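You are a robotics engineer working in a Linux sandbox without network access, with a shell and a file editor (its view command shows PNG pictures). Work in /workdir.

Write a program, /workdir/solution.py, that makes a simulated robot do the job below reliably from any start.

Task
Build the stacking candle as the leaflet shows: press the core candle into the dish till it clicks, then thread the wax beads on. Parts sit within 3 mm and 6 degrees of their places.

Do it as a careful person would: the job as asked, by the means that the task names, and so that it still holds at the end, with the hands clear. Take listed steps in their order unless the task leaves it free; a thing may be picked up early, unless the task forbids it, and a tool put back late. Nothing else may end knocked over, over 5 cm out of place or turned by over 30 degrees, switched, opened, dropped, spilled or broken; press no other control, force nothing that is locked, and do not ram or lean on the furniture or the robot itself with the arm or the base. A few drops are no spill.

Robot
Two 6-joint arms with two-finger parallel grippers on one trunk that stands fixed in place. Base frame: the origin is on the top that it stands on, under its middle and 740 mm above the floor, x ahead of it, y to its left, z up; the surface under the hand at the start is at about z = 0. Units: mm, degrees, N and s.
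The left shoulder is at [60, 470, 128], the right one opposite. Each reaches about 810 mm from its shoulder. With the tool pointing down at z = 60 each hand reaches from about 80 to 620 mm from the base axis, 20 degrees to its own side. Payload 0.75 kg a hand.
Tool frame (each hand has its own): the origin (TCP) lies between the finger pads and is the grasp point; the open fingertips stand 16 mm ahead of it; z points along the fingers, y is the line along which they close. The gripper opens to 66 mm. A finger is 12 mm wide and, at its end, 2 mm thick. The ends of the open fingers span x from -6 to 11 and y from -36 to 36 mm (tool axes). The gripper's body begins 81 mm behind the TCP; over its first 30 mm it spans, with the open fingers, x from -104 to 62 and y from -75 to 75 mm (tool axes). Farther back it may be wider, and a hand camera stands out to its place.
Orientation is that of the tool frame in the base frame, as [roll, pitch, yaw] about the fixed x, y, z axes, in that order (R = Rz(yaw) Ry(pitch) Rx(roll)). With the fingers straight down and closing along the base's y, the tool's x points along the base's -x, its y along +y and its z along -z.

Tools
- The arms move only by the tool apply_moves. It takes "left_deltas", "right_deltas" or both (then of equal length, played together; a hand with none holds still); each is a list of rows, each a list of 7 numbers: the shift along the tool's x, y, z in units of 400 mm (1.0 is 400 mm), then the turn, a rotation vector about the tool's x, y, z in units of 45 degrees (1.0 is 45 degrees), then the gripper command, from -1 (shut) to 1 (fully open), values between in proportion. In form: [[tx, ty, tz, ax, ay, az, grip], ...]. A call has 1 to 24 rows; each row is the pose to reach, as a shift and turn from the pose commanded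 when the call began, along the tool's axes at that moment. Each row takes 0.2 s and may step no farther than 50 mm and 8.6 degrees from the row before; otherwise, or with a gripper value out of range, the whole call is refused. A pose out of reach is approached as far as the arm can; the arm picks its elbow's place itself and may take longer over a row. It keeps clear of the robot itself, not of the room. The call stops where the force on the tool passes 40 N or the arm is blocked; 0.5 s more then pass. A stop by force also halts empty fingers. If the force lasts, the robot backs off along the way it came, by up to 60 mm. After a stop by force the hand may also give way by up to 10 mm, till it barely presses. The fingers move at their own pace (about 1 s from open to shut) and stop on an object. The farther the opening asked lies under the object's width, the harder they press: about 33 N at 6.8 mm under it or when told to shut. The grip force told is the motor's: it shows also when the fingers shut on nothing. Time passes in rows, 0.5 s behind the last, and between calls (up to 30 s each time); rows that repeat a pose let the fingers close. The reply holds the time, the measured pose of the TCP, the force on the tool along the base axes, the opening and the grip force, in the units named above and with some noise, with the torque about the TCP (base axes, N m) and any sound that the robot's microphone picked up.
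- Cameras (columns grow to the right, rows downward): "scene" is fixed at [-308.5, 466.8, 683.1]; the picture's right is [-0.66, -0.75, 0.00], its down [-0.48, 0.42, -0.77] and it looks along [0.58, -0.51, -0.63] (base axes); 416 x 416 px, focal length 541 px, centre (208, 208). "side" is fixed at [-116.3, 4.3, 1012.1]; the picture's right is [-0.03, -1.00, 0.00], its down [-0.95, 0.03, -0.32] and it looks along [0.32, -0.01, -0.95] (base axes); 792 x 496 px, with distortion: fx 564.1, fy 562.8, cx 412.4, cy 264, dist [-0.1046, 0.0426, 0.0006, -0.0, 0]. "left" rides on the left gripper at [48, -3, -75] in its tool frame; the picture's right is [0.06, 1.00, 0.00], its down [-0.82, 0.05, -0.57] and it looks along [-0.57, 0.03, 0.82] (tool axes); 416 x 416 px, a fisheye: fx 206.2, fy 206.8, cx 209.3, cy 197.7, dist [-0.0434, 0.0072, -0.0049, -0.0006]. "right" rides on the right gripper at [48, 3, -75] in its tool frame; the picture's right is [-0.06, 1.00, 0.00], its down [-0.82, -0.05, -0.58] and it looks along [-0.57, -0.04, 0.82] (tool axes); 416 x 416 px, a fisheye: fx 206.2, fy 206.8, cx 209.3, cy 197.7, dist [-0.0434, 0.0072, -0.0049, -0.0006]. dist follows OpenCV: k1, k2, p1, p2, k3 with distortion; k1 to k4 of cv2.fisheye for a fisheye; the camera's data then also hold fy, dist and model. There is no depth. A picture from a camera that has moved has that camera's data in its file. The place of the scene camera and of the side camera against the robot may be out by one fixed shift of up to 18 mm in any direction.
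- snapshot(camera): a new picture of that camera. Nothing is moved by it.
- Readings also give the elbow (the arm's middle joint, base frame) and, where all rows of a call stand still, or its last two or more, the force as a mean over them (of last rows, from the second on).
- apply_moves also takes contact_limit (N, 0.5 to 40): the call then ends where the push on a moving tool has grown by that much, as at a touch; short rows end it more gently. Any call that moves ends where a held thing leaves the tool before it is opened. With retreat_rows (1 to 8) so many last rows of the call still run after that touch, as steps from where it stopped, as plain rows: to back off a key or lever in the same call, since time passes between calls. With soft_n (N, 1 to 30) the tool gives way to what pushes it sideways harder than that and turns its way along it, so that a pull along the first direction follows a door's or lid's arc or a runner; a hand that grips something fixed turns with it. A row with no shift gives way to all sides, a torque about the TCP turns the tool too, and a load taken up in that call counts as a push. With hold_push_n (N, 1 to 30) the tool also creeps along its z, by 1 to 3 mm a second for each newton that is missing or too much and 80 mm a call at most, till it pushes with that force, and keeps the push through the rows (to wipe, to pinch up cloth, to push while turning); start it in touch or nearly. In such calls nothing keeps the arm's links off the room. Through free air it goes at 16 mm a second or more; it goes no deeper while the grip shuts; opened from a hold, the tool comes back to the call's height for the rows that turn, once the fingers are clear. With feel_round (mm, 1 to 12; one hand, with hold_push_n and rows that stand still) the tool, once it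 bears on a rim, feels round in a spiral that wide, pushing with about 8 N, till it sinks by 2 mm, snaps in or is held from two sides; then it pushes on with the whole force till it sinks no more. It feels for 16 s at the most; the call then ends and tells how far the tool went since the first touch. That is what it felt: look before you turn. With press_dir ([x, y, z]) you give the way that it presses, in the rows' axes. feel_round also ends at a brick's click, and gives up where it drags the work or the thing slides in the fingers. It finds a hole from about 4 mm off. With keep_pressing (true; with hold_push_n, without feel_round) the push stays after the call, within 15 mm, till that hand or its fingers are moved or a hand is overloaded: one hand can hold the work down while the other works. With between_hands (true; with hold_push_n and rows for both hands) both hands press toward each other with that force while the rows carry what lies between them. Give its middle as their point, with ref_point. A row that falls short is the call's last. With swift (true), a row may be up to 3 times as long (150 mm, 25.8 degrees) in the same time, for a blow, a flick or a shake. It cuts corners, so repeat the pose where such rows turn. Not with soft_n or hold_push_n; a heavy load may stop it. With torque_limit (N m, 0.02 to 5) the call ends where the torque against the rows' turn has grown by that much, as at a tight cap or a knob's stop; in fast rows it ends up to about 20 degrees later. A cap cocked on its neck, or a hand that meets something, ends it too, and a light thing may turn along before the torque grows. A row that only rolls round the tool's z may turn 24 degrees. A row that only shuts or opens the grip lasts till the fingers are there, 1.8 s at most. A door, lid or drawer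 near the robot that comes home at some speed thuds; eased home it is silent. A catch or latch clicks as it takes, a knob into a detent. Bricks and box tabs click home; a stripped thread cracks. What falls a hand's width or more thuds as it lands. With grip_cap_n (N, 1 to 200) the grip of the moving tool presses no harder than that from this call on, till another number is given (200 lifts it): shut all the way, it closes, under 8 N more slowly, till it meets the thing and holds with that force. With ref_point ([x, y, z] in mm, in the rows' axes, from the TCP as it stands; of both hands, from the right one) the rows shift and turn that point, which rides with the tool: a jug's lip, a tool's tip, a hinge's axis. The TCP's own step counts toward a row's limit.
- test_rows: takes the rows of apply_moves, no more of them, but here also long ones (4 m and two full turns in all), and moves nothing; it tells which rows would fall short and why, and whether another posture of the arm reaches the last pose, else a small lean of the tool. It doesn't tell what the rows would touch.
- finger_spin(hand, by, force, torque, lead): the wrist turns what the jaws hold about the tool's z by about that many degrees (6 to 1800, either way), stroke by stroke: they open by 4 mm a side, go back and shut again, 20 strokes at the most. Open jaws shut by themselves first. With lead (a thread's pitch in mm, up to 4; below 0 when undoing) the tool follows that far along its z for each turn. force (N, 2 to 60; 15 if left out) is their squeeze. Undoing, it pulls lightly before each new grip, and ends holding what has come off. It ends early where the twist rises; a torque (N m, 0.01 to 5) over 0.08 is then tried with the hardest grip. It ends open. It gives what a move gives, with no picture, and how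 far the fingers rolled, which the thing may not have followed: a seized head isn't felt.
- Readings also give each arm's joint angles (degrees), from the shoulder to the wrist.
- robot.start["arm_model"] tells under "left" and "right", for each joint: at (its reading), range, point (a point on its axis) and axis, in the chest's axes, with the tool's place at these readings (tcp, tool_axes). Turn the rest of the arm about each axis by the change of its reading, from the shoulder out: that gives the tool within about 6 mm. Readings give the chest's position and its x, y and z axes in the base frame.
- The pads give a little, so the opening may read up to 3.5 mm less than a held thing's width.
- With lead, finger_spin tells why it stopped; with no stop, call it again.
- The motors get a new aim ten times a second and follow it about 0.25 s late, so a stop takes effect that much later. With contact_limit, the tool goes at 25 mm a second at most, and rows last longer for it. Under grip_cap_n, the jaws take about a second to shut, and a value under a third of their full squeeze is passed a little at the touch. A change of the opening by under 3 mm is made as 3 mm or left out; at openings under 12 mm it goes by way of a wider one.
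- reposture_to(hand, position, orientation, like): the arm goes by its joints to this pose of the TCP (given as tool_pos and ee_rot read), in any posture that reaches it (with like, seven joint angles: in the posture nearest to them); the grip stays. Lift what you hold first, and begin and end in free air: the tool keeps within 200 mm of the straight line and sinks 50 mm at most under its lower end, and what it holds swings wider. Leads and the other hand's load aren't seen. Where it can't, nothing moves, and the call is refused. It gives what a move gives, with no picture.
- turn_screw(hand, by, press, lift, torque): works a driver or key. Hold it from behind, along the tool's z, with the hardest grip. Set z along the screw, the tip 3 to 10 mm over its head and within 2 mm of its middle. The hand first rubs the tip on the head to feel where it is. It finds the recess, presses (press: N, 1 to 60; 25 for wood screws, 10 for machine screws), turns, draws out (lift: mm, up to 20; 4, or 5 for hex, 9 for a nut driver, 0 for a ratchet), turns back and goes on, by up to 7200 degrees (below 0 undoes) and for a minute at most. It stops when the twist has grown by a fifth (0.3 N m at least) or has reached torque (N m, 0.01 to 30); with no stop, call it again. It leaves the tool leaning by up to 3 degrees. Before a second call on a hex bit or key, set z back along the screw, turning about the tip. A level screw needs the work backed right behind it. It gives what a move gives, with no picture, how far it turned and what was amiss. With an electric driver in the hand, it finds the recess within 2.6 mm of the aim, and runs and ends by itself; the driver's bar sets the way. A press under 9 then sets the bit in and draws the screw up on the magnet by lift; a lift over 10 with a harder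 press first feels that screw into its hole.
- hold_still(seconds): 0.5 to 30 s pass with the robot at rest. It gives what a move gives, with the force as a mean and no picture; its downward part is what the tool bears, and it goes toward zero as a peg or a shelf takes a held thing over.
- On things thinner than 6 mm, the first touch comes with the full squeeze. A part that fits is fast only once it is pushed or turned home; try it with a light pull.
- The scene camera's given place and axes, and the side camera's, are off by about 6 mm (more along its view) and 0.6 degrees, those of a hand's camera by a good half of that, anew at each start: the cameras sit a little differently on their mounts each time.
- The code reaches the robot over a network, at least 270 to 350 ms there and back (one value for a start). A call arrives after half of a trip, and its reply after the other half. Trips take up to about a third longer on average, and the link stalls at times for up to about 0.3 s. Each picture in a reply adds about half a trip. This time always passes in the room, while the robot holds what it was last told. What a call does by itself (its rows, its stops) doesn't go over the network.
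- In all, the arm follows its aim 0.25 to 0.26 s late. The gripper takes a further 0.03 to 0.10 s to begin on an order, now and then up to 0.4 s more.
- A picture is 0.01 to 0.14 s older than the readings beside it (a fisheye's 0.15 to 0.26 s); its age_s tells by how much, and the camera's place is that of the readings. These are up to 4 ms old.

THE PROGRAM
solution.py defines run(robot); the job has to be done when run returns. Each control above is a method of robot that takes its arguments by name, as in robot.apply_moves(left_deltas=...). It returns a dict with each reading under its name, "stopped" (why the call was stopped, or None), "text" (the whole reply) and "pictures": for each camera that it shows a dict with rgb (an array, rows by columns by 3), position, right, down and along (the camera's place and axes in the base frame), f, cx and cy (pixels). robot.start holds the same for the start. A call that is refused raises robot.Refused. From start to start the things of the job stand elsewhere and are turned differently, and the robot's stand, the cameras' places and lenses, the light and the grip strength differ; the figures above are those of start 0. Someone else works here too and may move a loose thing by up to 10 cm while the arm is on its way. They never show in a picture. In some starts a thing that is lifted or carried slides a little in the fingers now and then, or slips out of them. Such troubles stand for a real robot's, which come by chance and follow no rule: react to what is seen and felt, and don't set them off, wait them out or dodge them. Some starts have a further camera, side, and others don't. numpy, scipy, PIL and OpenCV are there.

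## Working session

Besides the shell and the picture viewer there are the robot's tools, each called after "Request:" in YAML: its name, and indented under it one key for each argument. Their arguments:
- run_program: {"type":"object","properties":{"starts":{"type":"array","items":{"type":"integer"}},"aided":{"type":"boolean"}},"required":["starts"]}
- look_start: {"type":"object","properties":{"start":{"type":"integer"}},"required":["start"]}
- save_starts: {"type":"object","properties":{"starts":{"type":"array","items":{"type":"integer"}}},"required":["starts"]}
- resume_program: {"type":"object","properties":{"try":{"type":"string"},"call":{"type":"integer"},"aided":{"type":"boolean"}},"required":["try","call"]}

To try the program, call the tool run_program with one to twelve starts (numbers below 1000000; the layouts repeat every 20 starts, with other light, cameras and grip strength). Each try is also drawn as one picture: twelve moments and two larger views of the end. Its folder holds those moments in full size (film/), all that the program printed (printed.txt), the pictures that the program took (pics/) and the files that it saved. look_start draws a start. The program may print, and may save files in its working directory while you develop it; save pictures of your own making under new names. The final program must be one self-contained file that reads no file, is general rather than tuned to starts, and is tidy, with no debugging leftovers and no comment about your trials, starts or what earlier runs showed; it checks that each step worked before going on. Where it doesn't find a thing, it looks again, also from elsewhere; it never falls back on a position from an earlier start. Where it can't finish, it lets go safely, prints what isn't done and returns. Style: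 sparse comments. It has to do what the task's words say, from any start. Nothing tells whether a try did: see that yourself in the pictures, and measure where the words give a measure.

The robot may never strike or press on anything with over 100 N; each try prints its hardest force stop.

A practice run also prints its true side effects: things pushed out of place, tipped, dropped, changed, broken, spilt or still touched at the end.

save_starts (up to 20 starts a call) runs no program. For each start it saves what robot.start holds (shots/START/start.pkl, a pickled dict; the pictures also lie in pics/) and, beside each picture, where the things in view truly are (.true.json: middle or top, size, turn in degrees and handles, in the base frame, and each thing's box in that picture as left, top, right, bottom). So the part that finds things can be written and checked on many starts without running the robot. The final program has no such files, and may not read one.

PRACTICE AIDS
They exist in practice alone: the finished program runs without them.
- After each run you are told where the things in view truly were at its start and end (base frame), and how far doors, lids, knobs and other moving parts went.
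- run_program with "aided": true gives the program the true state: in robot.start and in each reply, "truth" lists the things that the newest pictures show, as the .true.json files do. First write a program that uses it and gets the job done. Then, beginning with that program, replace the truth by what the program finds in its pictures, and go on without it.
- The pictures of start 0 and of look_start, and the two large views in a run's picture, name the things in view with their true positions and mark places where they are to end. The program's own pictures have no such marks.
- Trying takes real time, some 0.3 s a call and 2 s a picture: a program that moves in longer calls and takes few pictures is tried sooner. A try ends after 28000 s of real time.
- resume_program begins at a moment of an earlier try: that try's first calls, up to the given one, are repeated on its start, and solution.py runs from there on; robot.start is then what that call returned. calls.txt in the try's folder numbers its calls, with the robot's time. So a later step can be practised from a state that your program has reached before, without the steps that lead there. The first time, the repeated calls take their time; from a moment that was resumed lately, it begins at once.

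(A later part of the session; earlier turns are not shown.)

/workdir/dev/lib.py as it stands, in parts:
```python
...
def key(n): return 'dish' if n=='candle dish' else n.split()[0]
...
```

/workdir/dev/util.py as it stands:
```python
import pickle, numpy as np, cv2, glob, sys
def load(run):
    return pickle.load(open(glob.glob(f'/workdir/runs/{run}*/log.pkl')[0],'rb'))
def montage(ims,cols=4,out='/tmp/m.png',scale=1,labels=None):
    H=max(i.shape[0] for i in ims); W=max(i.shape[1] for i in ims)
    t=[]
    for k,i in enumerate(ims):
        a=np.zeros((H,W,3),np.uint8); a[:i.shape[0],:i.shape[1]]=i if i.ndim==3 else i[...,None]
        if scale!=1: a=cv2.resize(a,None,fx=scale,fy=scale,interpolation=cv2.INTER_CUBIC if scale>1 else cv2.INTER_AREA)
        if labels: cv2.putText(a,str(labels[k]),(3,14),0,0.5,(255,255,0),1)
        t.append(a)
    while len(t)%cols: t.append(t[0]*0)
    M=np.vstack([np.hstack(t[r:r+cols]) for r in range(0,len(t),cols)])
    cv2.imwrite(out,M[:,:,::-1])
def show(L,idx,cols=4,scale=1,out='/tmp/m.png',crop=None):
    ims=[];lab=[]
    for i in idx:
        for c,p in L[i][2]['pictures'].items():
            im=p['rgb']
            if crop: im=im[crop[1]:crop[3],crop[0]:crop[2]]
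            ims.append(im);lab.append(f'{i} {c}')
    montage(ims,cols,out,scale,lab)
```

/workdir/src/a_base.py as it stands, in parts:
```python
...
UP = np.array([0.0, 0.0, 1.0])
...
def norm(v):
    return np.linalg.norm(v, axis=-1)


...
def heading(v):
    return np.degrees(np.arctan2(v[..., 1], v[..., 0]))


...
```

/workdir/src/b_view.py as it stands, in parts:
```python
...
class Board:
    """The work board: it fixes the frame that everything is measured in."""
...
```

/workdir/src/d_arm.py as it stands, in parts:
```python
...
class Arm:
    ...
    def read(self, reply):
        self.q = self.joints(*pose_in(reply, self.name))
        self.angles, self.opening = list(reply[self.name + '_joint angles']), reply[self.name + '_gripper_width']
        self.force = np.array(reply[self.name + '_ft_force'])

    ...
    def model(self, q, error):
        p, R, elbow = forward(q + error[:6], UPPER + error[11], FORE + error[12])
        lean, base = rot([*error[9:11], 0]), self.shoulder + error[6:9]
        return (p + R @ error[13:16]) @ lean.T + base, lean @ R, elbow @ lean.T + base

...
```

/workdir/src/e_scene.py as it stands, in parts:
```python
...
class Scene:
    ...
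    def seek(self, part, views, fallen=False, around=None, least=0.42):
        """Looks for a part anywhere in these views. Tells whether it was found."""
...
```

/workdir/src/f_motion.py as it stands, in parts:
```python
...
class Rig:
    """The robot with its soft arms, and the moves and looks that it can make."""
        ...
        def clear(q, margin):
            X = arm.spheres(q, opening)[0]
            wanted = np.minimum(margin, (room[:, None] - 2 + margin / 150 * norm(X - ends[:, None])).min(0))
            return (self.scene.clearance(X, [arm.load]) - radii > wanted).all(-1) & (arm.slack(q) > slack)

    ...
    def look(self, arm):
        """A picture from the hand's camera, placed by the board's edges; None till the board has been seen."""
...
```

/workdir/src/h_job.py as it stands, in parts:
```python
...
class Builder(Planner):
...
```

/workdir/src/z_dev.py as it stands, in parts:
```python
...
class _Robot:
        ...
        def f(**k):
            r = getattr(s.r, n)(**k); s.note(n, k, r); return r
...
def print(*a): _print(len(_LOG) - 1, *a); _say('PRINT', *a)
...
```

```bash
cd /workdir; cat src/z_dev.py mk.sh dev/sub.py dev/t19.py dev/t21.py dev/v.py dev/tr.sh; ls runs | tail -30
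```

```text
# ---- dev footer
import pickle as _pk, time as _tm, traceback as _tb
np.set_printoptions(precision=1, suppress=True, linewidth=220)
_LOG, _OUT, _T = [], [], {}
def _say(*a): _OUT.append(f'{len(_LOG)-1:4d} ' + ' '.join(f'{x:.2f}' if isinstance(x, float) else str(x) for x in a))
def _key(n): return 'dish' if n == 'candle dish' else n.split()[0]
class _Robot:
    def __init__(s, r):
        s.r, s.start, s.Refused = r, r.start, r.Refused; s.note('start', None, r.start)
    def note(s, n, k, r):
        _LOG.append((n, k, r))
        for t in r.get('truth', []):
            k = _key(t['name']); o = _T.get(k); _T[k] = t
            if o and k not in ('grooved', 'stacking', 'candle', 'flower', 'lantern') and t['centre'][2] < 60 and abs(o['centre'][2] - t['centre'][2]) < 14 and norm(np.subtract(o['centre'], t['centre'])) > 4: _say('MOVED', k, o['centre'], t['centre'], t['tilt'])
        if r.get('stopped'): _say('STOP', r['stopped'])
        if r.get('heard'): _say('HEARD', r['heard'])
        if n != 'start' and 'out of reach' in r.get('text', ''): _say('OUT OF REACH')
    def __getattr__(s, n):
        def f(**k):
            r = getattr(s.r, n)(**k); s.note(n, k, r); return r
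        return f
_G = [None]
def _true(part):
    t = _T.get(_key(part.name))
    if not t or _G[0] is None or part.p is None: return ''
    b0, b1 = _G[0]; M = b1.R @ b0.R.T
    p = b1.p + M @ (part.p - (15 * UP if part.name == 'dish' else 0) - b0.p)
    return f"err {p - t['centre']} tilt {angle(part.R[:, 2], UP):.0f}/{t['tilt']} true {np.array(t['centre'])}"
def _wrap(cls, name, after, before=None):
    f = getattr(cls, name)
    def g(s, *a, **k):
        if before: before(s, *a)
        r = f(s, *a, **k)
        if after: after(s, r, *a)
        return r
    setattr(cls, name, g)
def _look(s, v, arm):
    if _G[0] is None and 'dish' in _T and s.scene.board:
        _G[0] = s.scene.board, Board(*_T['dish']['centre'][:2], _T['dish']['yaw'] + 90)
    if v is None: return _say('look none')
    n = len(arm.sightings); ok = n > getattr(arm, '_n', 0); arm._n = n
    v._i = len(_LOG) - 1; _LOG[-1][2]['view'] = dict(p=v.p, R=v.R, mount=v.mount, opening=arm.opening, gain=np.median(arm.gains[-9:], 0) if arm.gains else np.ones(3), ok=ok, board=(s.scene.board.p, s.scene.board.R),
        parts={t.name: (t.p, t.R) for t in s.scene.things()}, held=arm.held, load=arm.load and arm.load.name, sunk=s.scene.core.sunk, stack=len(s.scene.dish.mounted))
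    _say('look', arm.name[0], 'ok' if ok else 'NOLOC', v.p, f'az {heading(v.R[:,2]):.0f} t {angle(v.R[:,2],-UP):.0f} shift', arm.shift)
_wrap(Rig, 'look', _look)
_F, _E = [None], []
_fit = fit
def fit(*a, **k):
    _F[0] = r = _fit(*a, **k); return r
_wrap(Scene, 'seek', lambda s, r, part, *a: (r or len(a[0]) > 1) and _say('  seek', part.name[:6], r, [round(float(e), 2) for e in _E][:12], part.p, _true(part)), lambda *a: _E.clear())
_wrap(Scene, 'examine_seat', lambda s, r, part, v: _say('  seat', part.name[:6], r, *_F[0][:2], np.array(_T.get(_key(part.name), {}).get('centre', []))))
_print = print
def print(*a): _print(len(_LOG) - 1, *a); _say('PRINT', *a)
_wrap(Scene, 'update', lambda s, r, part, *a: _say('  update', part.name[:6], r, _true(part)))
_ex = Scene.examine
def _examine(s, part, views, reach=10):
    r = _ex(s, part, views, reach); _E.append(r)
    if reach == 6: _say('  examine', part.name[:6], r, _true(part))
    return r
Scene.examine = _examine
_wrap(Scene, 'examine_held', lambda s, r, part, v: _say('  held', part.name[:6], r, v.R.T @ (part.p - v.p), f'lean {angle(part.R[:,2], UP):.1f}', _true(part)))
_wrap(Scene, 'examine_dish', lambda s, r, v, load=None: _say('  dish', r, *_F[0][:2], s.dish.p, _true(s.dish), *(['miss', (load.placed(-load.half * UP) - s.dish.p)] if load else [])))
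_wrap(Planner, 'plan', lambda s, r, part: _say('plan', part.name[:6], r[0].name, r[1][0], f'tilt {angle(r[1][1][:,2],-UP):.0f}'))
_wrap(Rig, 'route', lambda s, r, arm, goal: _say('route', arm.name[0], len(r), goal))
_wrap(Rig, 'reach', lambda s, r, arm, p, R: _say('  reach', p, 'off', arm.pose()[0] - p, f'{norm(rotvec(R @ arm.pose()[1].T)):.1f} F', arm.force))
_wrap(Rig, 'set_grip', lambda s, r, arm, o: _say('  grip', o, arm.opening))
def _play(s, r, arm, c):
    if getattr(s, '_pr', 0): _say('    press', arm.pose()[0], 'F', arm.force, arm.opening, f'{angle(arm.pose()[1][:,2], -UP):.1f}')
_wrap(Rig, 'play', _play)
_wrap(Builder, 'press', lambda s, *a: setattr(s, '_pr', 0), lambda s, *a: setattr(s, '_pr', 1))
_run = run
def run(robot):
    t0 = _tm.process_time()
    try: _run(_Robot(robot))
    except Exception: _say(_tb.format_exc()); print(_tb.format_exc()[-400:])
    finally:
        for n, k, r in _LOG[1:]:
            r.pop('text', None) if not r.get('stopped') else None
        open('trace.txt', 'w').write('\n'.join(_OUT) + '\n'); _pk.dump(_LOG, open('log.pkl', 'wb')); print('calls', len(_LOG), 'cpu', round(_tm.process_time() - t0))
#!/bin/sh
cd /workdir; if [ "$1" = final ]; then cat src/[a-y]_*.py > solution.py; else cat src/[a-z]_*.py > solution.py; fi; python -m py_compile solution.py && wc -l solution.py
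def sub(f,*pairs):
    s=open('/workdir/src/'+f).read()
    for a,b in zip(pairs[::2],pairs[1::2]):
        assert a in s,(f,a)
        s=s.replace(a,b)
    open('/workdir/src/'+f,'w').write(s)
def cut(f,a,b,new):
    s=open('/workdir/src/'+f).read(); i=s.index(a); j=s.index(b,i) if b else len(s)
    open('/workdir/src/'+f,'w').write(s[:i]+new+s[j:])
from lib import *
ims=[]
for run in sorted(glob.glob('/workdir/runs/007_*')+glob.glob('/workdir/runs/016_start21')):
    V=cached(run); S=Scene(); S.board=V[0].board
    W=[v for h in('left','right') for v in [v for v in V if v.h==h][:5]]
    T=V[8].truth; t0=time.time(); o=''
    for part in [S.dish,S.core]+S.beads:
        ok=S.seek(part,W); k=key(part.name); t=T[k]
        if not ok: o+=f'\n  {k} MISSING'; continue
        c=part.p-(15*UP if k=='dish' else 0)
        o+=f' {k[:3]} {norm(c-t["centre"]):.1f}'
    print(run[-8:],o)
from lib import *
import json
class Fake:
    def __init__(s,st): s.start=st
def truth_scene(s):
    T={}; posts=[]
    for f in glob.glob(f'/workdir/shots/{s}/pics/*.true.json'):
        for t in json.load(open(f))['things']:
            T[key(t['name'])]=t
            if 'post' in t['name']: posts.append(t['centre'])
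    P=Planner(Fake(pickle.load(open(f'/workdir/shots/{s}/start.pkl','rb')))); S=P.scene
    S.board=Board(*T['dish']['centre'][:2],T['dish']['yaw']+90)
    for part in [S.dish,S.core]+S.beads:
        t=T[key(part.name)]; part.p=np.array(t['centre'],float); part.R=spin(2,t['yaw']+(30 if part.sides==6 else 0)); S.rest(part,'board' if t['tilt']%180<4 and S.board.beyond(part.p)<3 else 'table' if t['tilt']%180<4 else 'edge')
    S.holder.p=S.core.p*[1,1,0]+22*UP
    py=posts[0][1]; px=max(p[0] for p in posts); px=408 if px in(408,348,288,228) else 458
    for a in P.arms: a.q=a.solve(np.array([330.0, 400.0 * a.side, 320.0]), aim(-25 * a.side, 10))
    return P,np.array([[px-60*k,py] for k in range(4)])
def postgap(X,r,posts): return min((outside(norm(X[...,:2]-p)-11,X[...,2]-150)-r).min() for p in posts)
if __name__=='__main__':
  for s in range(20):
    P,posts=truth_scene(s); S=P.scene; o=f'{s:2d}'; t0=time.time()
    for part in [S.core]+S.beads:
        try: arm,held=P.plan(part)
        except Trouble as e: o+=f' {part.name[:3]}:NONE'; part.p=None; continue
        R=part.R@held[1].T; p=part.p-R@held[0]; q=arm.solve(np.array([p,p-75*R[:,2],p+60*UP]),R); X,r=arm.spheres(q,60)
        c,Q=P.placing(arm,part,held); R2=Q@held[1].T; g=postgap(X,r,posts)
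        o+=f' {part.name[:2]}:{arm.name[0]}{angle(held[1][:,2],-UP):.0f},{c:.1f}'+(f' P{g:.0f}' if g<30 else '')
        if part is S.core: pass
        S.dish.mounted.append(part); S.dish.carry()
    print(o,round(time.time()-t0,1))
"""python v.py RUN i j k ... : draws logged views with the parts' estimates"""
from lib import *
def logged(L,i,post=True):
    r=L[i][2]; d=r['view']; pic=list(r['pictures'].values())[0]
    v=View(pic,d['p'],d['R'],d['mount'],d['opening']); v.balance(d['gain']); S=Scene(); S.board=Board(0,0,0); S.board.p,S.board.R=d['board']; S.core.sunk=d['sunk']; v.board=S.board
    for t in [S.dish,S.core,S.holder]+S.beads:
        if t.name in d['parts']: t.p,t.R=d['parts'][t.name]
    S.dish.mounted=([S.core]+S.beads)[:d['stack']]; load=None
    if d['load']:
        load=[t for t in [S.core]+S.beads if t.name==d['load']][0]; load.p,load.R=v.p+v.R@d['held'][0],v.R@d['held'][1]
    v.d=d; return v,S,load
if __name__=='__main__':
    L=load(sys.argv[1]); ims=[]; idx=[a for a in sys.argv[2:] if a.isdigit()]; sc=1 if 's' in sys.argv else 2
    for i in idx:
        v,S,ld=logged(L,int(i))
        ims.append(draw(v,[] if 'raw' in sys.argv else [t for t in S.things() if t is not S.holder]+[S.board],sc))
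    montage(ims,min(len(ims),4//sc),labels=idx)
#!/bin/sh
# tr.sh RUN from to [pattern]
awk -v a=$2 -v b=$3 '$1+0>=a && $1+0<=b' /workdir/runs/$1/trace.txt | grep -E "${4:-.}" | tr -s ' ' | cut -c1-170
007_start2
007_start24
007_start38
007_start7
008_start0
009_start0
010_start0
011_start0
012_start0
013_start0
014_start0
015_start0
016_start0
016_start21
016_start42
016_start63
017_start0
017_start21
017_start45
017_start63
018_start101
018_start102
018_start104
018_start106
018_start107
018_start108
018_start109
018_start110
018_start111
018_start112
```

```bash
cd /workdir/dev; cat lib.py; sh tr.sh 018_start101 0 90 | head -70
```

```text
import glob,pickle,sys,time,__main__
for f in sorted(glob.glob('/workdir/src/[a-y]_*.py')): exec(compile(open(f).read(),f,'exec'))
from util import montage,load
np.set_printoptions(precision=2,suppress=True,linewidth=200)
def rpose(r,h): return np.array(r[h+'_tool_pos'],float), Rotation.from_euler('xyz',r[h+'_ee_rot'],degrees=True).as_matrix()
def mount_of(r,h,pic):
    p,R=rpose(r,h); return R.T@(pic['position']-p), R.T@Rotation.from_matrix(np.array([pic['right'],pic['down'],pic['along']]).T).as_matrix()
def draw(view,things,scale=2,im=None,col=(255,0,255)):
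    im=cv2.resize(view.rgb.clip(0,255).astype('u1'),None,fx=scale,fy=scale,interpolation=cv2.INTER_CUBIC) if im is None else im
    for t in things:
        for X,n,l in t.outlines(view):
            for u in view.project(X): cv2.circle(im,tuple(((u+.5)*scale-.5).round().astype(int).tolist()),1,col,-1)
    return im
def key(n): return 'dish' if n=='candle dish' else n.split()[0]
def localised(run):
    """views of a logged run, in the true frame"""
    L=pickle.load(open(run+'/log.pkl','rb')); st=L[0][2]; arms={h:Arm(h,st) for h in('left','right')}; out=[]; truth={}; board=None
    for i,(n,k,r) in enumerate(L):
        if 'clock' in r: last=r
        for t in r.get('truth',[]): truth[key(t['name'])]=t
        if n!='snapshot' or k['camera'] not in arms: continue
        if board is None: T=truth['dish']; board=Board(*T['centre'][:2],T['yaw']+90)
        h=k['camera']; pic=r['pictures'][h]; a=arms[h]; a.read(last); v=a.view(pic,a.opening)
        if not a.sightings:
            b=Board.seek(v)
            if b is None: continue
            a.gains.append(b.gain(v)); v=a.view(pic,a.opening); M=board.R@b.R.T; v.p,v.R=board.p+M@(v.p-b.p),M@v.R
            fit([v],board,[12,12,8,4,4,4],(30,20,14,10),mover=v)
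        v.ok=a.locate(v,board); g=board.gain(v) if v.ok else None
        if g is not None: a.gains.append(g)
        v.truth=dict(truth); v.i=i; v.h=h; v.opening=a.opening; v.board=board; v.run=run; v.raw=None; v.rgb=v.rgb.clip(0,255).round().astype('u1'); out.append(v)
    return out
def cached(run):
    import os
    f='/tmp/loc_'+os.path.basename(run)+'.pkl'
    if not os.path.exists(f): pickle.dump([v.__dict__ for v in localised(run)],open(f,'wb'))
    out=[]
    for d in pickle.load(open(f,'rb')):
        v=View.__new__(View); v.__dict__=d; v.rgb=v.rgb.astype('f4'); out.append(v)
    return out
__main__.Board=Board
 2 route r 1 [ 13.1 -19.2 92.6 2.1 96.8 -11.5]
 3 route l 1 [-35.8 -7.6 81.8 0. 105.8 -0.8]
 5 look l ok [300.1 313.1 320.7] az -75 t 3 shift [-6.1 18.2 0.1]
 5 route l 1 [-67.1 3. 71.7 2.6 107.6 -66.6]
 7 look l ok [220.6 145.9 308.7] az 149 t 2 shift [0.8 2.1 0.9]
 7 route l 1 [-65. -16.9 92.8 3.8 104.9 25.8]
 10 look l ok [185.3 240.6 310.1] az -89 t 1 shift [ 1.4 -2.2 -0.9]
 10 route l 1 [-40.3 16.1 56.5 3.8 108.7 50.3]
 12 look l ok [397.9 240.3 290.5] az -23 t 1 shift [ 0.5 1.2 -0.9]
 12 route l 1 [-34.3 -4.7 80.2 3.6 107.1 -43.7]
 15 look l ok [326.3 325.9 309.9] az 146 t 1 shift [-2.1 11.4 -0.6]
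 15 route l 1 [-18.1 -17.1 91.4 1.5 97.6 7.2]
 16 route r 1 [ 35.8 -7.6 81.8 0. 105.8 0.8]
 18 look r ok [ 384.1 -258.8 311.5] az 136 t 1 shift [12.2 1.6 1. ]
 18 route r 1 [ 74.1 -7.9 82.6 -0.5 106.8 75.3]
 20 look r ok [ 197.7 -136. 306.3] az 100 t 1 shift [-0.1 0.2 0.7]
 20 route r 1 [ 67.3 -25.5 98.1 -0.4 110. -21.1]
 23 look r ok [ 197.4 -230.2 307.3] az 13 t 0 shift [-0.7 -0.4 -1.4]
 23 route r 1 [ 39.2 1.8 73.1 -0.7 106.9 -49.1]
 25 look r ok [ 395.4 -213.4 290.4] az -99 t 1 shift [ 6.2 2.9 -3.2]
 25 route r 1 [ 26.2 -17.6 91. 0.3 109.3 37.6]
 28 look r ok [ 335.5 -332.6 309.2] az 9 t 1 shift [-0.2 0.9 -1.1]
 28 seek dish True [0.26, 0.47, 0.02] [345.6 -7.1 41. ] err [ 1. 0.5 -0. ] tilt 0/0 true [300. -41. 26.]
 28 seek core c True [0.62, 0.28, 0.34] [395.7 124.8 113.5] err [-0.9 -5.8 0.5] tilt 0/0 true [368. 90. 113.]
 28 seek pink f True [0.44, 0.29] [ 455.6 -258.6 22.9] err [-3.1 0.3 -0.1] tilt 0/0 true [ 382. -304. 23.]
 28 seek yellow True [0.63, 0.63, 0.62, 0.17, 0.17, 0.15, 0.16, 0.17, 0.16] [212.1 316.9 10.1] err [-0.3 -1.5 0.1] tilt 0/0 true [209. 299. 10.]
 28 seek green True [0.25, 0.46, 0.19] [232.7 -98.4 28.6] err [-2.3 53.9 -0.4] tilt 0/0 true [ 180. -171. 29.]
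 28 seek white True [0.57, 0.29, 0.22] [325. 294.9 8.1] err [ 0.1 -1.2 0.1] tilt 0/0 true [318. 263. 8.]
 28 seek purple False [0.26, 0.27, 0.25, 0.27, 0.27, 0.27] None 
 28 seek orange False [0.28, 0.22] None 
 28 seek blue c True [0.71, 0.23, 0.17] [319.6 183.5 25. ] err [-0.1 -1.2 -0. ] tilt 0/0 true [299. 153. 25.]
 28 route r 1 [ 37. -17.2 89.7 0.5 110.5 3.3]
 30 look r ok [ 311.3 -288.8 314.8] az -98 t 1 shift [ 0.2 -0.9 -0.8]
 30 route r 1 [ 71.8 -8.9 82.5 0.5 109.2 73.2]
 32 look r ok [ 200.8 -148.5 307.9] az -157 t 1 shift [-0.4 -0.3 -0.1]
 32 route r 1 [ 66.9 -25.7 97.7 -0. 110.6 -21.4]
 35 look r ok [ 194.3 -233.8 308.4] az 120 t 1 shift [-1.2 -2.2 -0.6]
 35 seek purple True [0.5, 0.5, 0.5, 0.38, 0.38, 0.39, 0.19, 0.27, 0.27, 0.28, 0.29, 0.29] [ 356.2 -130.3 24. ] err [-2.8 53.9 0. ] tilt 0/0 true [ 299. -218. 24.]
 35 route r 1 [ 36.8 -19.3 91. -0.3 110.3 3.5]
 37 look r ok [ 310.6 -288.9 317.2] az 12 t 0 shift [ 2.7 3.9 -1.1]
 37 route r 1 [ 72.2 -10. 83.3 0.3 109.2 73.6]
 39 look r ok [ 199. -149.7 309.3] az -151 t 1 shift [ 0.2 -0.4 -0.6]
 39 route r 1 [ 66.9 -26.4 98.2 -0.1 110.6 -21.4]
 42 look r ok [ 194.7 -235.9 308.2] az 123 t 1 shift [-1.6 -1.4 -0.4]
 42 seek orange False [0.26, 0.09, 0.31, 0.29, 0.27, 0.28, 0.22, 0.34, 0.02, 0.24, 0.4, 0.34] None 
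 42 route r 1 [ 39.4 2.2 71.8 -0.4 108. -49. ]
 44 look r ok [ 394.9 -213.1 292.1] az -149 t 1 shift [ 3.9 0.1 -2.2]
 44 seek orange False [0.26, 0.09, 0.31, 0.29, 0.27, 0.28, 0.22] None 
 44 route r 1 [ 26.5 -18.3 91.1 0.6 109.7 37.9]
 47 look r ok [ 333.3 -331.5 311. ] az 30 t 1 shift [-1.3 -0.3 -0.8]
 47 seek orange False [0.26, 0.09, 0.31, 0.29, 0.27, 0.28, 0.22] None 
 47 route r 1 [ 67.3 9.1 61.8 4.6 108.8 -50.3]
 50 look r NOLOC [250.7 -60.3 298.9] az 121 t 5 shift [0. 0. 0.]
 50 seek orange False [0.2, 0.2, 0.13, 0.15, 0.13, 0.12, 0.2] None 
 50 route r 1 [ 58.3 2.9 70. 0.5 109.8 59.6]
 53 look r NOLOC [ 300.3 -129.2 297.6] az -90 t 0 shift [0. 0. 0.]
 53 seek orange False [0.18, 0.16, 0.14, 0.16, 0.2, 0.08, 0.21] None 
 53 route r 1 [53.6 9.3 65.7 3.2 87.8 -4.9]
 55 look r NOLOC [380. -59.3 288.9] az 60 t 20 shift [0. 0. 0.]
 55 seek orange False [0.18, 0.18, 0.11, 0.19, 0.21, 0.19, 0.18] None 
 55 route r 1 [ 37.7 -31.6 103.8 0.6 110.5 119.1]
 58 look r NOLOC [ 248.6 -330.7 302.9] az 36 t 1 shift [0. 0. 0.]
 58 seek orange False [0.18, 0.18, 0.11, 0.19, 0.21, 0.19, 0.18] None 
 58 route r 1 [ 9.2 -28.5 98.3 3.6 103.3 -13.7]
 60 route l 1 [-40. -5.5 80.3 3.5 106.9 -4.3]
 62 look l ok [309.4 288.3 314.8] az 168 t 0 shift [ 1.3 -4.3 0.1]
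 62 seek orange False [0.03, 0.04, 0.09, 0.16, 0.09, 0.06, 0.05] None 
 62 route l 1 [-69.9 2.4 72.2 3.5 107.4 -69.2]
 64 look l ok [205.3 150.3 308.4] az 147 t 0 shift [-0.1 4.5 0.1]
 64 seek orange False [0.03, 0.03, 0.08, 0.13, 0.13, 0.06, 0.15] None 
```

```bash
cd /workdir/dev; python v.py 018_start101 5 7 10 12 18 20 23 25 s
```

```text
(no output)
```

View /tmp/m.png

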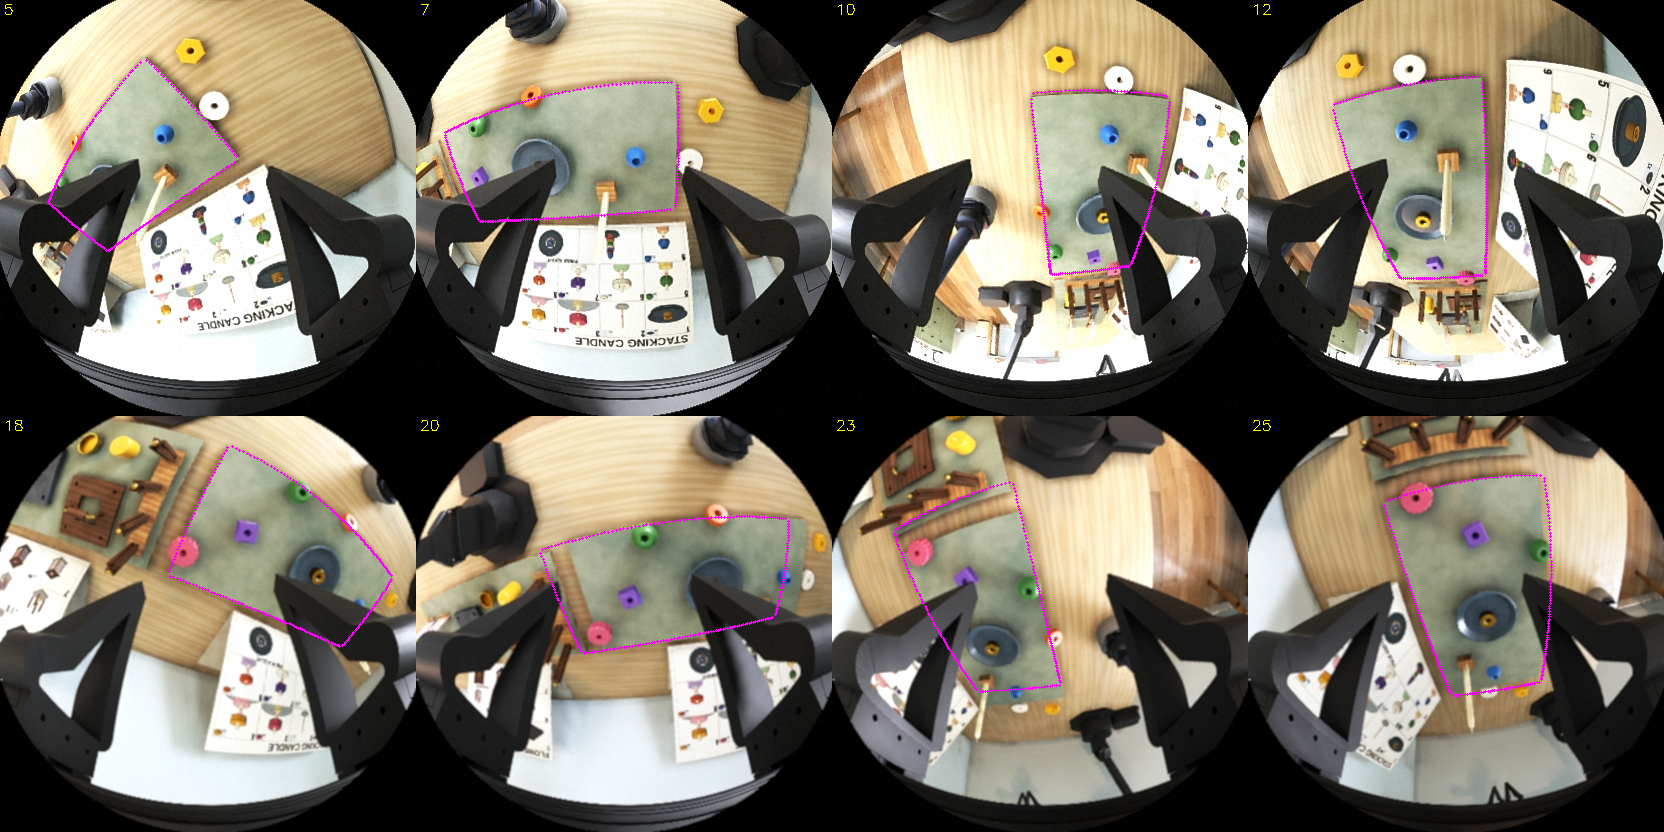

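```bash
cd /workdir/dev; cat > t25.py <<'EOF'
"""replays the survey pictures of runs through Rig.look"""
from lib import *
class Fake:
    def __init__(s,st): s.start=st
    def snapshot(s,camera): return s.r
_fit=fit; F=[]
def fit(views,thing,spread,reaches,**k):
    r=_fit(views,thing,spread,reaches,**k)
    if isinstance(thing,Board) and np.ndim(spread)==2: F.append((r[0],r[1],np.sqrt(np.diag(spread)),reaches[0]))
    return r
def replay(run,n=10,verbose=False):
    L=pickle.load(open(run+'/log.pkl','rb')); rb=Fake(L[0][2]); R=Builder(rb); arms={a.name:a for a in R.arms}; V=[]; T={}
    for i,(nm,k,r) in enumerate(L):
        for t in r.get('truth',[]): T[key(t['name'])]=t
        if nm=='snapshot':
            rb.r=r; a=arms[k['camera']]; F.clear(); pred=a.model(a.q,a.error)[0]; ns=len(a.sightings)
            if not a.sightings and a.name=='right' and hasattr(a,'adopt'): a.adopt(arms['left'])
            v=R.look(a)
            if v is not None:
                v.h=a.name; v.i=i; V.append(v)
                if verbose: print(i,a.name[0],len(a.sightings)>ns,'miss',((v.p-pred)@R.scene.board.R).round(0),[(round(f[0],2),round(f[1])) for f in F],F[0][2].round(1),round(F[0][3]),a.error[[0,6,7]].round(0))
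            if len(V)>=n: break
        elif nm!='start':
            for a in R.arms: a.read(r)
    return R,V,T
if __name__=='__main__':
  vb='v' in sys.argv
  for run in sorted(r for p in sys.argv[1:] if p!='v' for r in glob.glob('/workdir/runs/'+p+'*')):
    R,V,T=replay(run,verbose=vb); S=R.scene; b1=Board(*T['dish']['centre'][:2],T['dish']['yaw']+90); M=b1.R@S.board.R.T; o=''
    S.mast=np.mean([a.error[6:8] for a in R.arms],0); W=[v for k,v in enumerate(V) if k and v.h==V[k-1].h]
    for part in [S.dish,S.core]+S.beads:
        ok=S.seek(part,W); k=key(part.name)
        if not ok: o+=f' {k[:3]} MISSING'; continue
        c=b1.p+M@(part.p-(15*UP if k=='dish' else 0)-S.board.p)
        o+=f' {k[:3]} {norm(c-T[k]["centre"]):.1f}'
    sh=[b1.p+M@(a.shoulder+a.error[6:9]-S.board.p)-a.shoulder for a in R.arms]
    print(run[-8:],o,'| yaw %.1f'%heading(M[:,0]),'sh',sh[0][:2].round(0),sh[1][:2].round(0),'w',np.round([a.error[0]+heading(M[:,0]) for a in R.arms],1))
EOF
python t25.py 018_start101 v; python t25.py 018 017
```

```text
7_start0  dis 0.3 cor 1.0 pin 2.1 yel 1.4 gre 0.7 whi 1.2 pur 2.3 ora 1.2 blu 2.1 | yaw -1.3 sh [-2.  0.] [-10.   0.] w [ 0.2 -1.3]
_start21  dis 1.2 cor 1.5 pin 1.2 yel 1.0 gre 0.8 whi 4.0 pur 0.1 ora 0.8 blu 1.2 | yaw -8.3 sh [-4.  8.] [1. 1.] w [-0.2 -1.5]
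_start45  dis 0.5 cor 1.5 pin 2.1 yel 1.6 gre 2.1 whi 1.8 pur 2.3 ora 1.1 blu 2.7 | yaw 1.7 sh [ 6. -0.] [4. 1.] w [0.4 0.5]
_start63  dis 0.8 cor 2.7 pin 2.2 yel 1.2 gre 1.2 whi 4.1 pur 2.3 ora 1.8 blu 1.9 | yaw 8.5 sh [-8.  1.] [-2. -0.] w [3.3 0.7]
start101  dis 1.1 cor 5.9 pin 3.1 yel 1.5 gre 53.9 whi 1.2 pur MISSING ora MISSING blu 1.2 | yaw -7.1 sh [8. 2.] [-59.  23.] w [-2.3 -7.5]
start102  dis 1.2 cor 1.2 pin 1.8 yel 0.6 gre 1.2 whi 1.4 pur 1.9 ora 0.3 blu 2.6 | yaw -1.0 sh [9. 2.] [6. 3.] w [0.4 2.5]
start104  dis 0.7 cor 1.7 pin 0.4 yel 0.3 gre 0.6 whi 1.6 pur 0.8 ora 0.8 blu 0.2 | yaw -3.9 sh [8. 3.] [-8.  0.] w [-0.8 -0.6]
start106  dis 0.6 cor 1.5 pin 0.5 yel 0.8 gre 1.2 whi 0.5 pur 0.5 ora 0.6 blu 0.8 | yaw 0.5 sh [-4.  2.] [ 1. -1.] w [0.7 0.4]
start107  dis 0.9 cor 3.3 pin 1.5 yel 1.6 gre 0.9 whi 2.5 pur 1.2 ora 0.9 blu 0.6 | yaw 1.0 sh [-5.  2.] [11.  2.] w [1.7 3.4]
start108  dis 0.6 cor 1.3 pin 1.7 yel 1.5 gre 1.0 whi 2.0 pur 1.3 ora 1.2 blu 1.1 | yaw -1.2 sh [-1.  2.] [-0.  6.] w [-0.6  1.2]
start109  dis 0.7 cor 1.2 pin 2.0 yel 3.1 gre 2.1 whi 2.4 pur 3.2 ora 1.2 blu 2.6 | yaw 1.4 sh [-11.  -1.] [-2. -3.] w [1.3 0.2]
start110  dis 0.8 cor 1.2 pin 1.0 yel 2.2 gre 2.6 whi 2.0 pur 1.0 ora 2.2 blu 1.7 | yaw -3.4 sh [-7.  2.] [-2.  3.] w [-1.4 -0.5]
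start111  dis 1.0 cor 2.1 pin 1.8 yel 2.2 gre 1.0 whi 2.7 pur 2.7 ora 1.9 blu 2.2 | yaw -2.4 sh [-6. -2.] [-9.  1.] w [0.4 0.6]
start112  dis 0.9 cor 1.0 pin 1.0 yel 1.0 gre 1.0 whi 0.5 pur 0.9 ora 1.2 blu 0.7 | yaw 2.4 sh [ 5. -1.] [ 5. -1.] w [0.8 1.4]Traceback (most recent call last):
  File "/workdir/dev/t25.py", line 29, in <module>
    R,V,T=replay(run,verbose=vb); S=R.scene; b1=Board(*T['dish']['centre'][:2],T['dish']['yaw']+90); M=b1.R@S.board.R.T; o=''
          ~~~~~~^^^^^^^^^^^^^^^^
  File "/workdir/dev/t25.py", line 21, in replay
    if verbose: print(i,a.name[0],len(a.sightings)>ns,'miss',((v.p-pred)@R.scene.board.R).round(0),[(round(f[0],2),round(f[1])) for f in F],F[0][2].round(1),round(F[0][3]),a.error[[0,6,7]].round(0))
                                                                                                                                            ~^^^
IndexError: list index out of range
```

```bash
cd /workdir/dev; sed -i 's/^def replay/import lib; lib.fit=fit\ndef replay/' t25.py; python t25.py 018_start101 017_start21 017_start63 v; python - <<'EOF'
import sys; sys.argv=['x']
from t25 import *
for run in sorted(glob.glob('/workdir/runs/018*')):
    R,V,T=replay(run)
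    for a in R.arms: print(run[-3:],a.name[0],a.error.round(1))
EOF
```

```text
5 l True miss [-4. 25.  8.] [(np.float64(0.53), 85)] [ 29033.7 107796.4  43787.4  18983.8    199.1    466.4] 36 [  1. -11.  30.]
7 l True miss [ 21. -13.  -4.] [(np.float64(0.63), 114)] [14.4  8.7  6.2  0.9  2.   0.5] 32 [ 4. -9. 11.]
10 l True miss [-7. -2.  0.] [(np.float64(0.67), 121)] [4.6 3.9 3.1 0.7 0.7 0.3] 14 [  7. -29.   7.]
12 l True miss [5. 8. 3.] [(np.float64(0.65), 135)] [4.4 5.1 3.4 0.4 0.6 0.3] 11 [  7. -27.   9.]
15 l True miss [-3.  1. -0.] [(np.float64(0.77), 84)] [4.5 3.2 2.8 0.6 0.6 0.3] 13 [  8. -33.   3.]
18 r True miss [88. 25.  1.] [(np.float64(0.84), 141)] [440499.5 209505.4      8.5   3162.8   4539.9  12380.2] 36 [ 1. 81. 30.]
20 r True miss [ -8. -20.   3.] [(np.float64(0.8), 146)] [10.8  7.6  2.9  1.3  0.9  0.3] 22 [ 5. 99. 12.]
23 r True miss [ 2. -5. -1.] [(np.float64(0.8), 161)] [3.8 4.2 3.  0.6 0.6 0.3] 13 [  6. 107.   7.]
25 r True miss [ 1.  5. -1.] [(np.float64(0.88), 168)] [3.3 4.  2.9 0.4 0.5 0.3] 10 [  7. 109.   9.]
28 r True miss [ 2. -0. -0.] [(np.float64(0.85), 89)] [3.6 2.7 2.4 0.4 0.5 0.3] 10 [  7. 110.   7.]
_start21  dis 1.2 cor 1.5 pin 1.2 yel 1.0 gre 0.8 whi 4.0 pur 0.1 ora 0.8 blu 1.2 | yaw -8.3 sh [-4.  8.] [1. 1.] w [-0.2 -1.5]
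5 l True miss [ 6. -1.  2.] [(np.float64(0.8), 76)] [25968.9 12082.3  4676.2  2119.7  3966.7   478.9] 36 [0. 6. 3.]
7 l True miss [-16.  12.  -1.] [(np.float64(0.84), 102)] [ 9.6 18.4  4.4  1.3  1.1  0.6] 26 [-3. 14. 29.]
10 l True miss [ 4. -1. -0.] [(np.float64(0.85), 116)] [4.6 5.6 2.9 0.7 0.7 0.4] 14 [-4. 24. 27.]
12 l True miss [ -3. -12.   1.] [(np.float64(0.94), 100)] [4.1 8.3 3.3 0.5 0.5 0.3] 11 [-5. 24. 21.]
15 l True miss [4. 1. 0.] [(np.float64(0.95), 34)] [4.7 7.7 3.1 0.6 0.6 0.3] 13 [-5. 28. 31.]
18 r True miss [-88.  -2.   0.] [(np.float64(0.81), 99)] [485985.    8993.2    882.1   4967.    8695.8  51547.9] 36 [ -5. -88.  32.]
20 r True miss [ 1.  3. -1.] [(np.float64(0.85), 110)] [11.8  5.8  3.7  1.   1.5  0.4] 26 [ -6. -96.  39.]
23 r True miss [-2. -1. -0.] [(np.float64(0.86), 117)] [5.2 4.2 2.5 0.8 0.8 0.3] 16 [  -7. -102.   38.]
25 r True miss [ 3. -6. -1.] [(np.float64(0.92), 112)] [6.2 6.4 3.8 0.5 0.8 0.4] 14 [  -7. -102.   33.]
28 r True miss [-2. -0. -0.] [(np.float64(0.92), 73)] [5.4 4.2 3.6 0.7 0.8 0.4] 16 [  -8. -106.   39.]
_start63  dis 0.8 cor 2.7 pin 2.2 yel 1.2 gre 1.2 whi 4.1 pur 2.3 ora 1.8 blu 1.9 | yaw 8.5 sh [-8.  1.] [-2. -0.] w [3.3 0.7]
5 l True miss [-6. 23.  6.] [(np.float64(0.66), 45)] [ 45450.2 111642.2  31881.   18609.6   5776.3   1797.1] 36 [ 1. -3. 11.]
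7 l True miss [19. -7. -0.] [(np.float64(0.8), 69)] [16.9 31.2  6.4  1.   2.4  0.5] 36 [ 2. 15. -0.]
10 l True miss [-3.  1. -1.] [(np.float64(0.74), 64)] [ 5.9 10.6  4.   0.8  0.9  0.4] 18 [2. 9. 5.]
12 l True miss [ 3. 32. -3.] [(np.float64(0.81), 90)] [ 5.7 13.1  4.6  0.7  0.8  0.4] 16 [ 4. -9. 22.]
15 l True miss [-4. -2.  0.] [(np.float64(0.82), 29)] [5.3 6.6 3.9 0.7 0.7 0.4] 15 [  5. -10.   2.]
18 r True miss [77. 21. -2.] [(np.float64(0.8), 106)] [405857.6 183958.6   4834.8   5062.4   4076.7   5860.7] 36 [ 1. 58. 22.]
20 r True miss [-1. 15. -3.] [(np.float64(0.6), 73)] [15.6  7.6  3.   1.5  1.6  0.4] 31 [-2. 39. 33.]
23 r True miss [ 9.  9. -4.] [(np.float64(0.66), 81)] [4.2 5.6 3.6 0.8 0.7 0.4] 16 [-4. 41. 48.]
25 r True miss [-5. -3. -3.] [(np.float64(0.64), 69)] [4.1 5.4 3.6 0.7 0.6 0.4] 14 [-2. 31. 35.]
28 r True miss [ 6. -3. -1.] [(np.float64(0.81), 73)] [4.8 3.7 2.6 0.6 0.8 0.3] 15 [-0. 38. 22.]
start101  dis 1.1 cor 5.9 pin 3.1 yel 1.5 gre 53.9 whi 1.2 pur MISSING ora MISSING blu 1.2 | yaw -7.1 sh [8. 2.] [-59.  23.] w [-2.3 -7.5]
101 l [ 4.8 -0.3 -0.3 -3.5 -1.1  4.1 -9.5  2.5  0.2 -0.1  0.   0.3 -0.1  0.3  0.2 -0.1 -0.1  0.1  0.1]
101 r [-0.3  1.1  0.2 -0.6 -4.4 -1.7 38.4 22.4 -0.3 -0.1  0.2 -1.2  0.7 -0.4  0.5  0.1 -0.3  0.  -0.1]
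102 l [  1.4   0.    0.2  -1.5   2.3   1.   22.5 -11.3   0.2  -0.    0.    0.3  -0.   -0.1   0.4  -0.1  -0.2  -0.    0. ]
102 r [  3.6   0.4  -0.   -7.4  -0.1   1.2  36.3 -10.1  -0.   -0.1  -0.1  -0.1   0.2  -0.1   0.3   0.   -0.1   0.1   0. ]
104 l [  3.1  -0.3  -0.1  -1.2   0.8   2.5   2.1 -10.3   0.1  -0.1   0.    0.2  -0.1   0.2   0.1  -0.1   0.    0.    0.1]
104 r [  3.3   0.   -0.3   1.4  -1.3  -1.3  50.3 -11.5   0.2  -0.   -0.    0.2   0.2  -0.1  -0.1  -0.1   0.    0.2  -0. ]
106 l [ 0.2  0.1 -0.2 -2.3 -0.9 -1.   2.8 19.8  0.   0.  -0.1 -0.   0.2  0.3  0.3 -0.  -0.1  0.1 -0. ]
106 r [-0.1 -0.1 -0.1 -0.2  0.7 -2.9 -0.8 16.6  0.2 -0.  -0.   0.3  0.1  0.1  0.1 -0.1 -0.1  0.  -0.1]
107 l [ 0.7 -0.2 -0.3 -4.3 -0.5 -1.7 12.2 30.8  0.2 -0.  -0.   0.1  0.2 -0.1  0.2 -0.1 -0.1 -0.1 -0.1]
107 r [ 2.5  0.2  0.2 -7.4  1.5 -1.8 12.1 31.2  0.1 -0.  -0.  -0.1 -0.   0.   0.1  0.   0.1 -0.  -0.1]
108 l [  0.5  -0.1  -0.2  -0.1  -0.8   0.6 -10.5   4.3   0.1   0.    0.    0.1   0.1  -0.1  -0.   -0.   -0.1  -0.1   0. ]
108 r [ 2.3  0.3 -0.1 -4.8  0.6  2.9  9.5  9.   0.2 -0.1 -0.1  0.2  0.4 -0.2  0.4 -0.1  0.1 -0.1  0.1]
109 l [-0.1 -0.1 -0.3 -1.2 -1.  -1.  -2.2 15.2  0.2  0.   0.1  0.3  0.2  0.3  0.4 -0.1 -0.1  0.3 -0. ]
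109 r [ -1.2   0.   -0.1   0.6  -1.9   0.7 -16.6  13.8  -0.2   0.   -0.   -0.2   0.   -0.1   0.2   0.1  -0.2  -0.1   0. ]
110 l [  2.   -0.2  -0.2   2.   -3.1   2.5 -43.3  -9.2  -0.2  -0.    0.   -0.3  -0.1   0.1   0.4   0.1  -0.2  -0.1   0. ]
110 r [ 2.8  0.   0.  -0.6  1.4 -0.1 17.1 -6.9  0.1 -0.  -0.   0.  -0.  -0.   0.1 -0.1  0.1 -0.  -0. ]
111 l [  2.8  -0.2  -0.1  -0.2  -0.6   2.6 -13.9  -8.   -0.   -0.    0.    0.   -0.1   0.    0.4   0.   -0.1   0.1   0. ]
111 r [ 3.  -0.1 -0.4 -2.2 -2.7 -0.1 21.6 -5.1  0.  -0.  -0.   0.1  0.1 -0.2  0.2 -0.  -0.2  0.  -0. ]
112 l [-1.5  0.  -0.  -0.6  2.8 -1.2 32.  -4.6  0.4  0.  -0.   0.5  0.2 -0.1  0.1 -0.2 -0.   0.1 -0. ]
112 r [-0.9 -0.1  0.2 -2.5  0.7 -2.  -7.3 -3.8 -0.1  0.   0.  -0.1  0.  -0.2  0.5  0.  -0.1 -0.2 -0.1]
```

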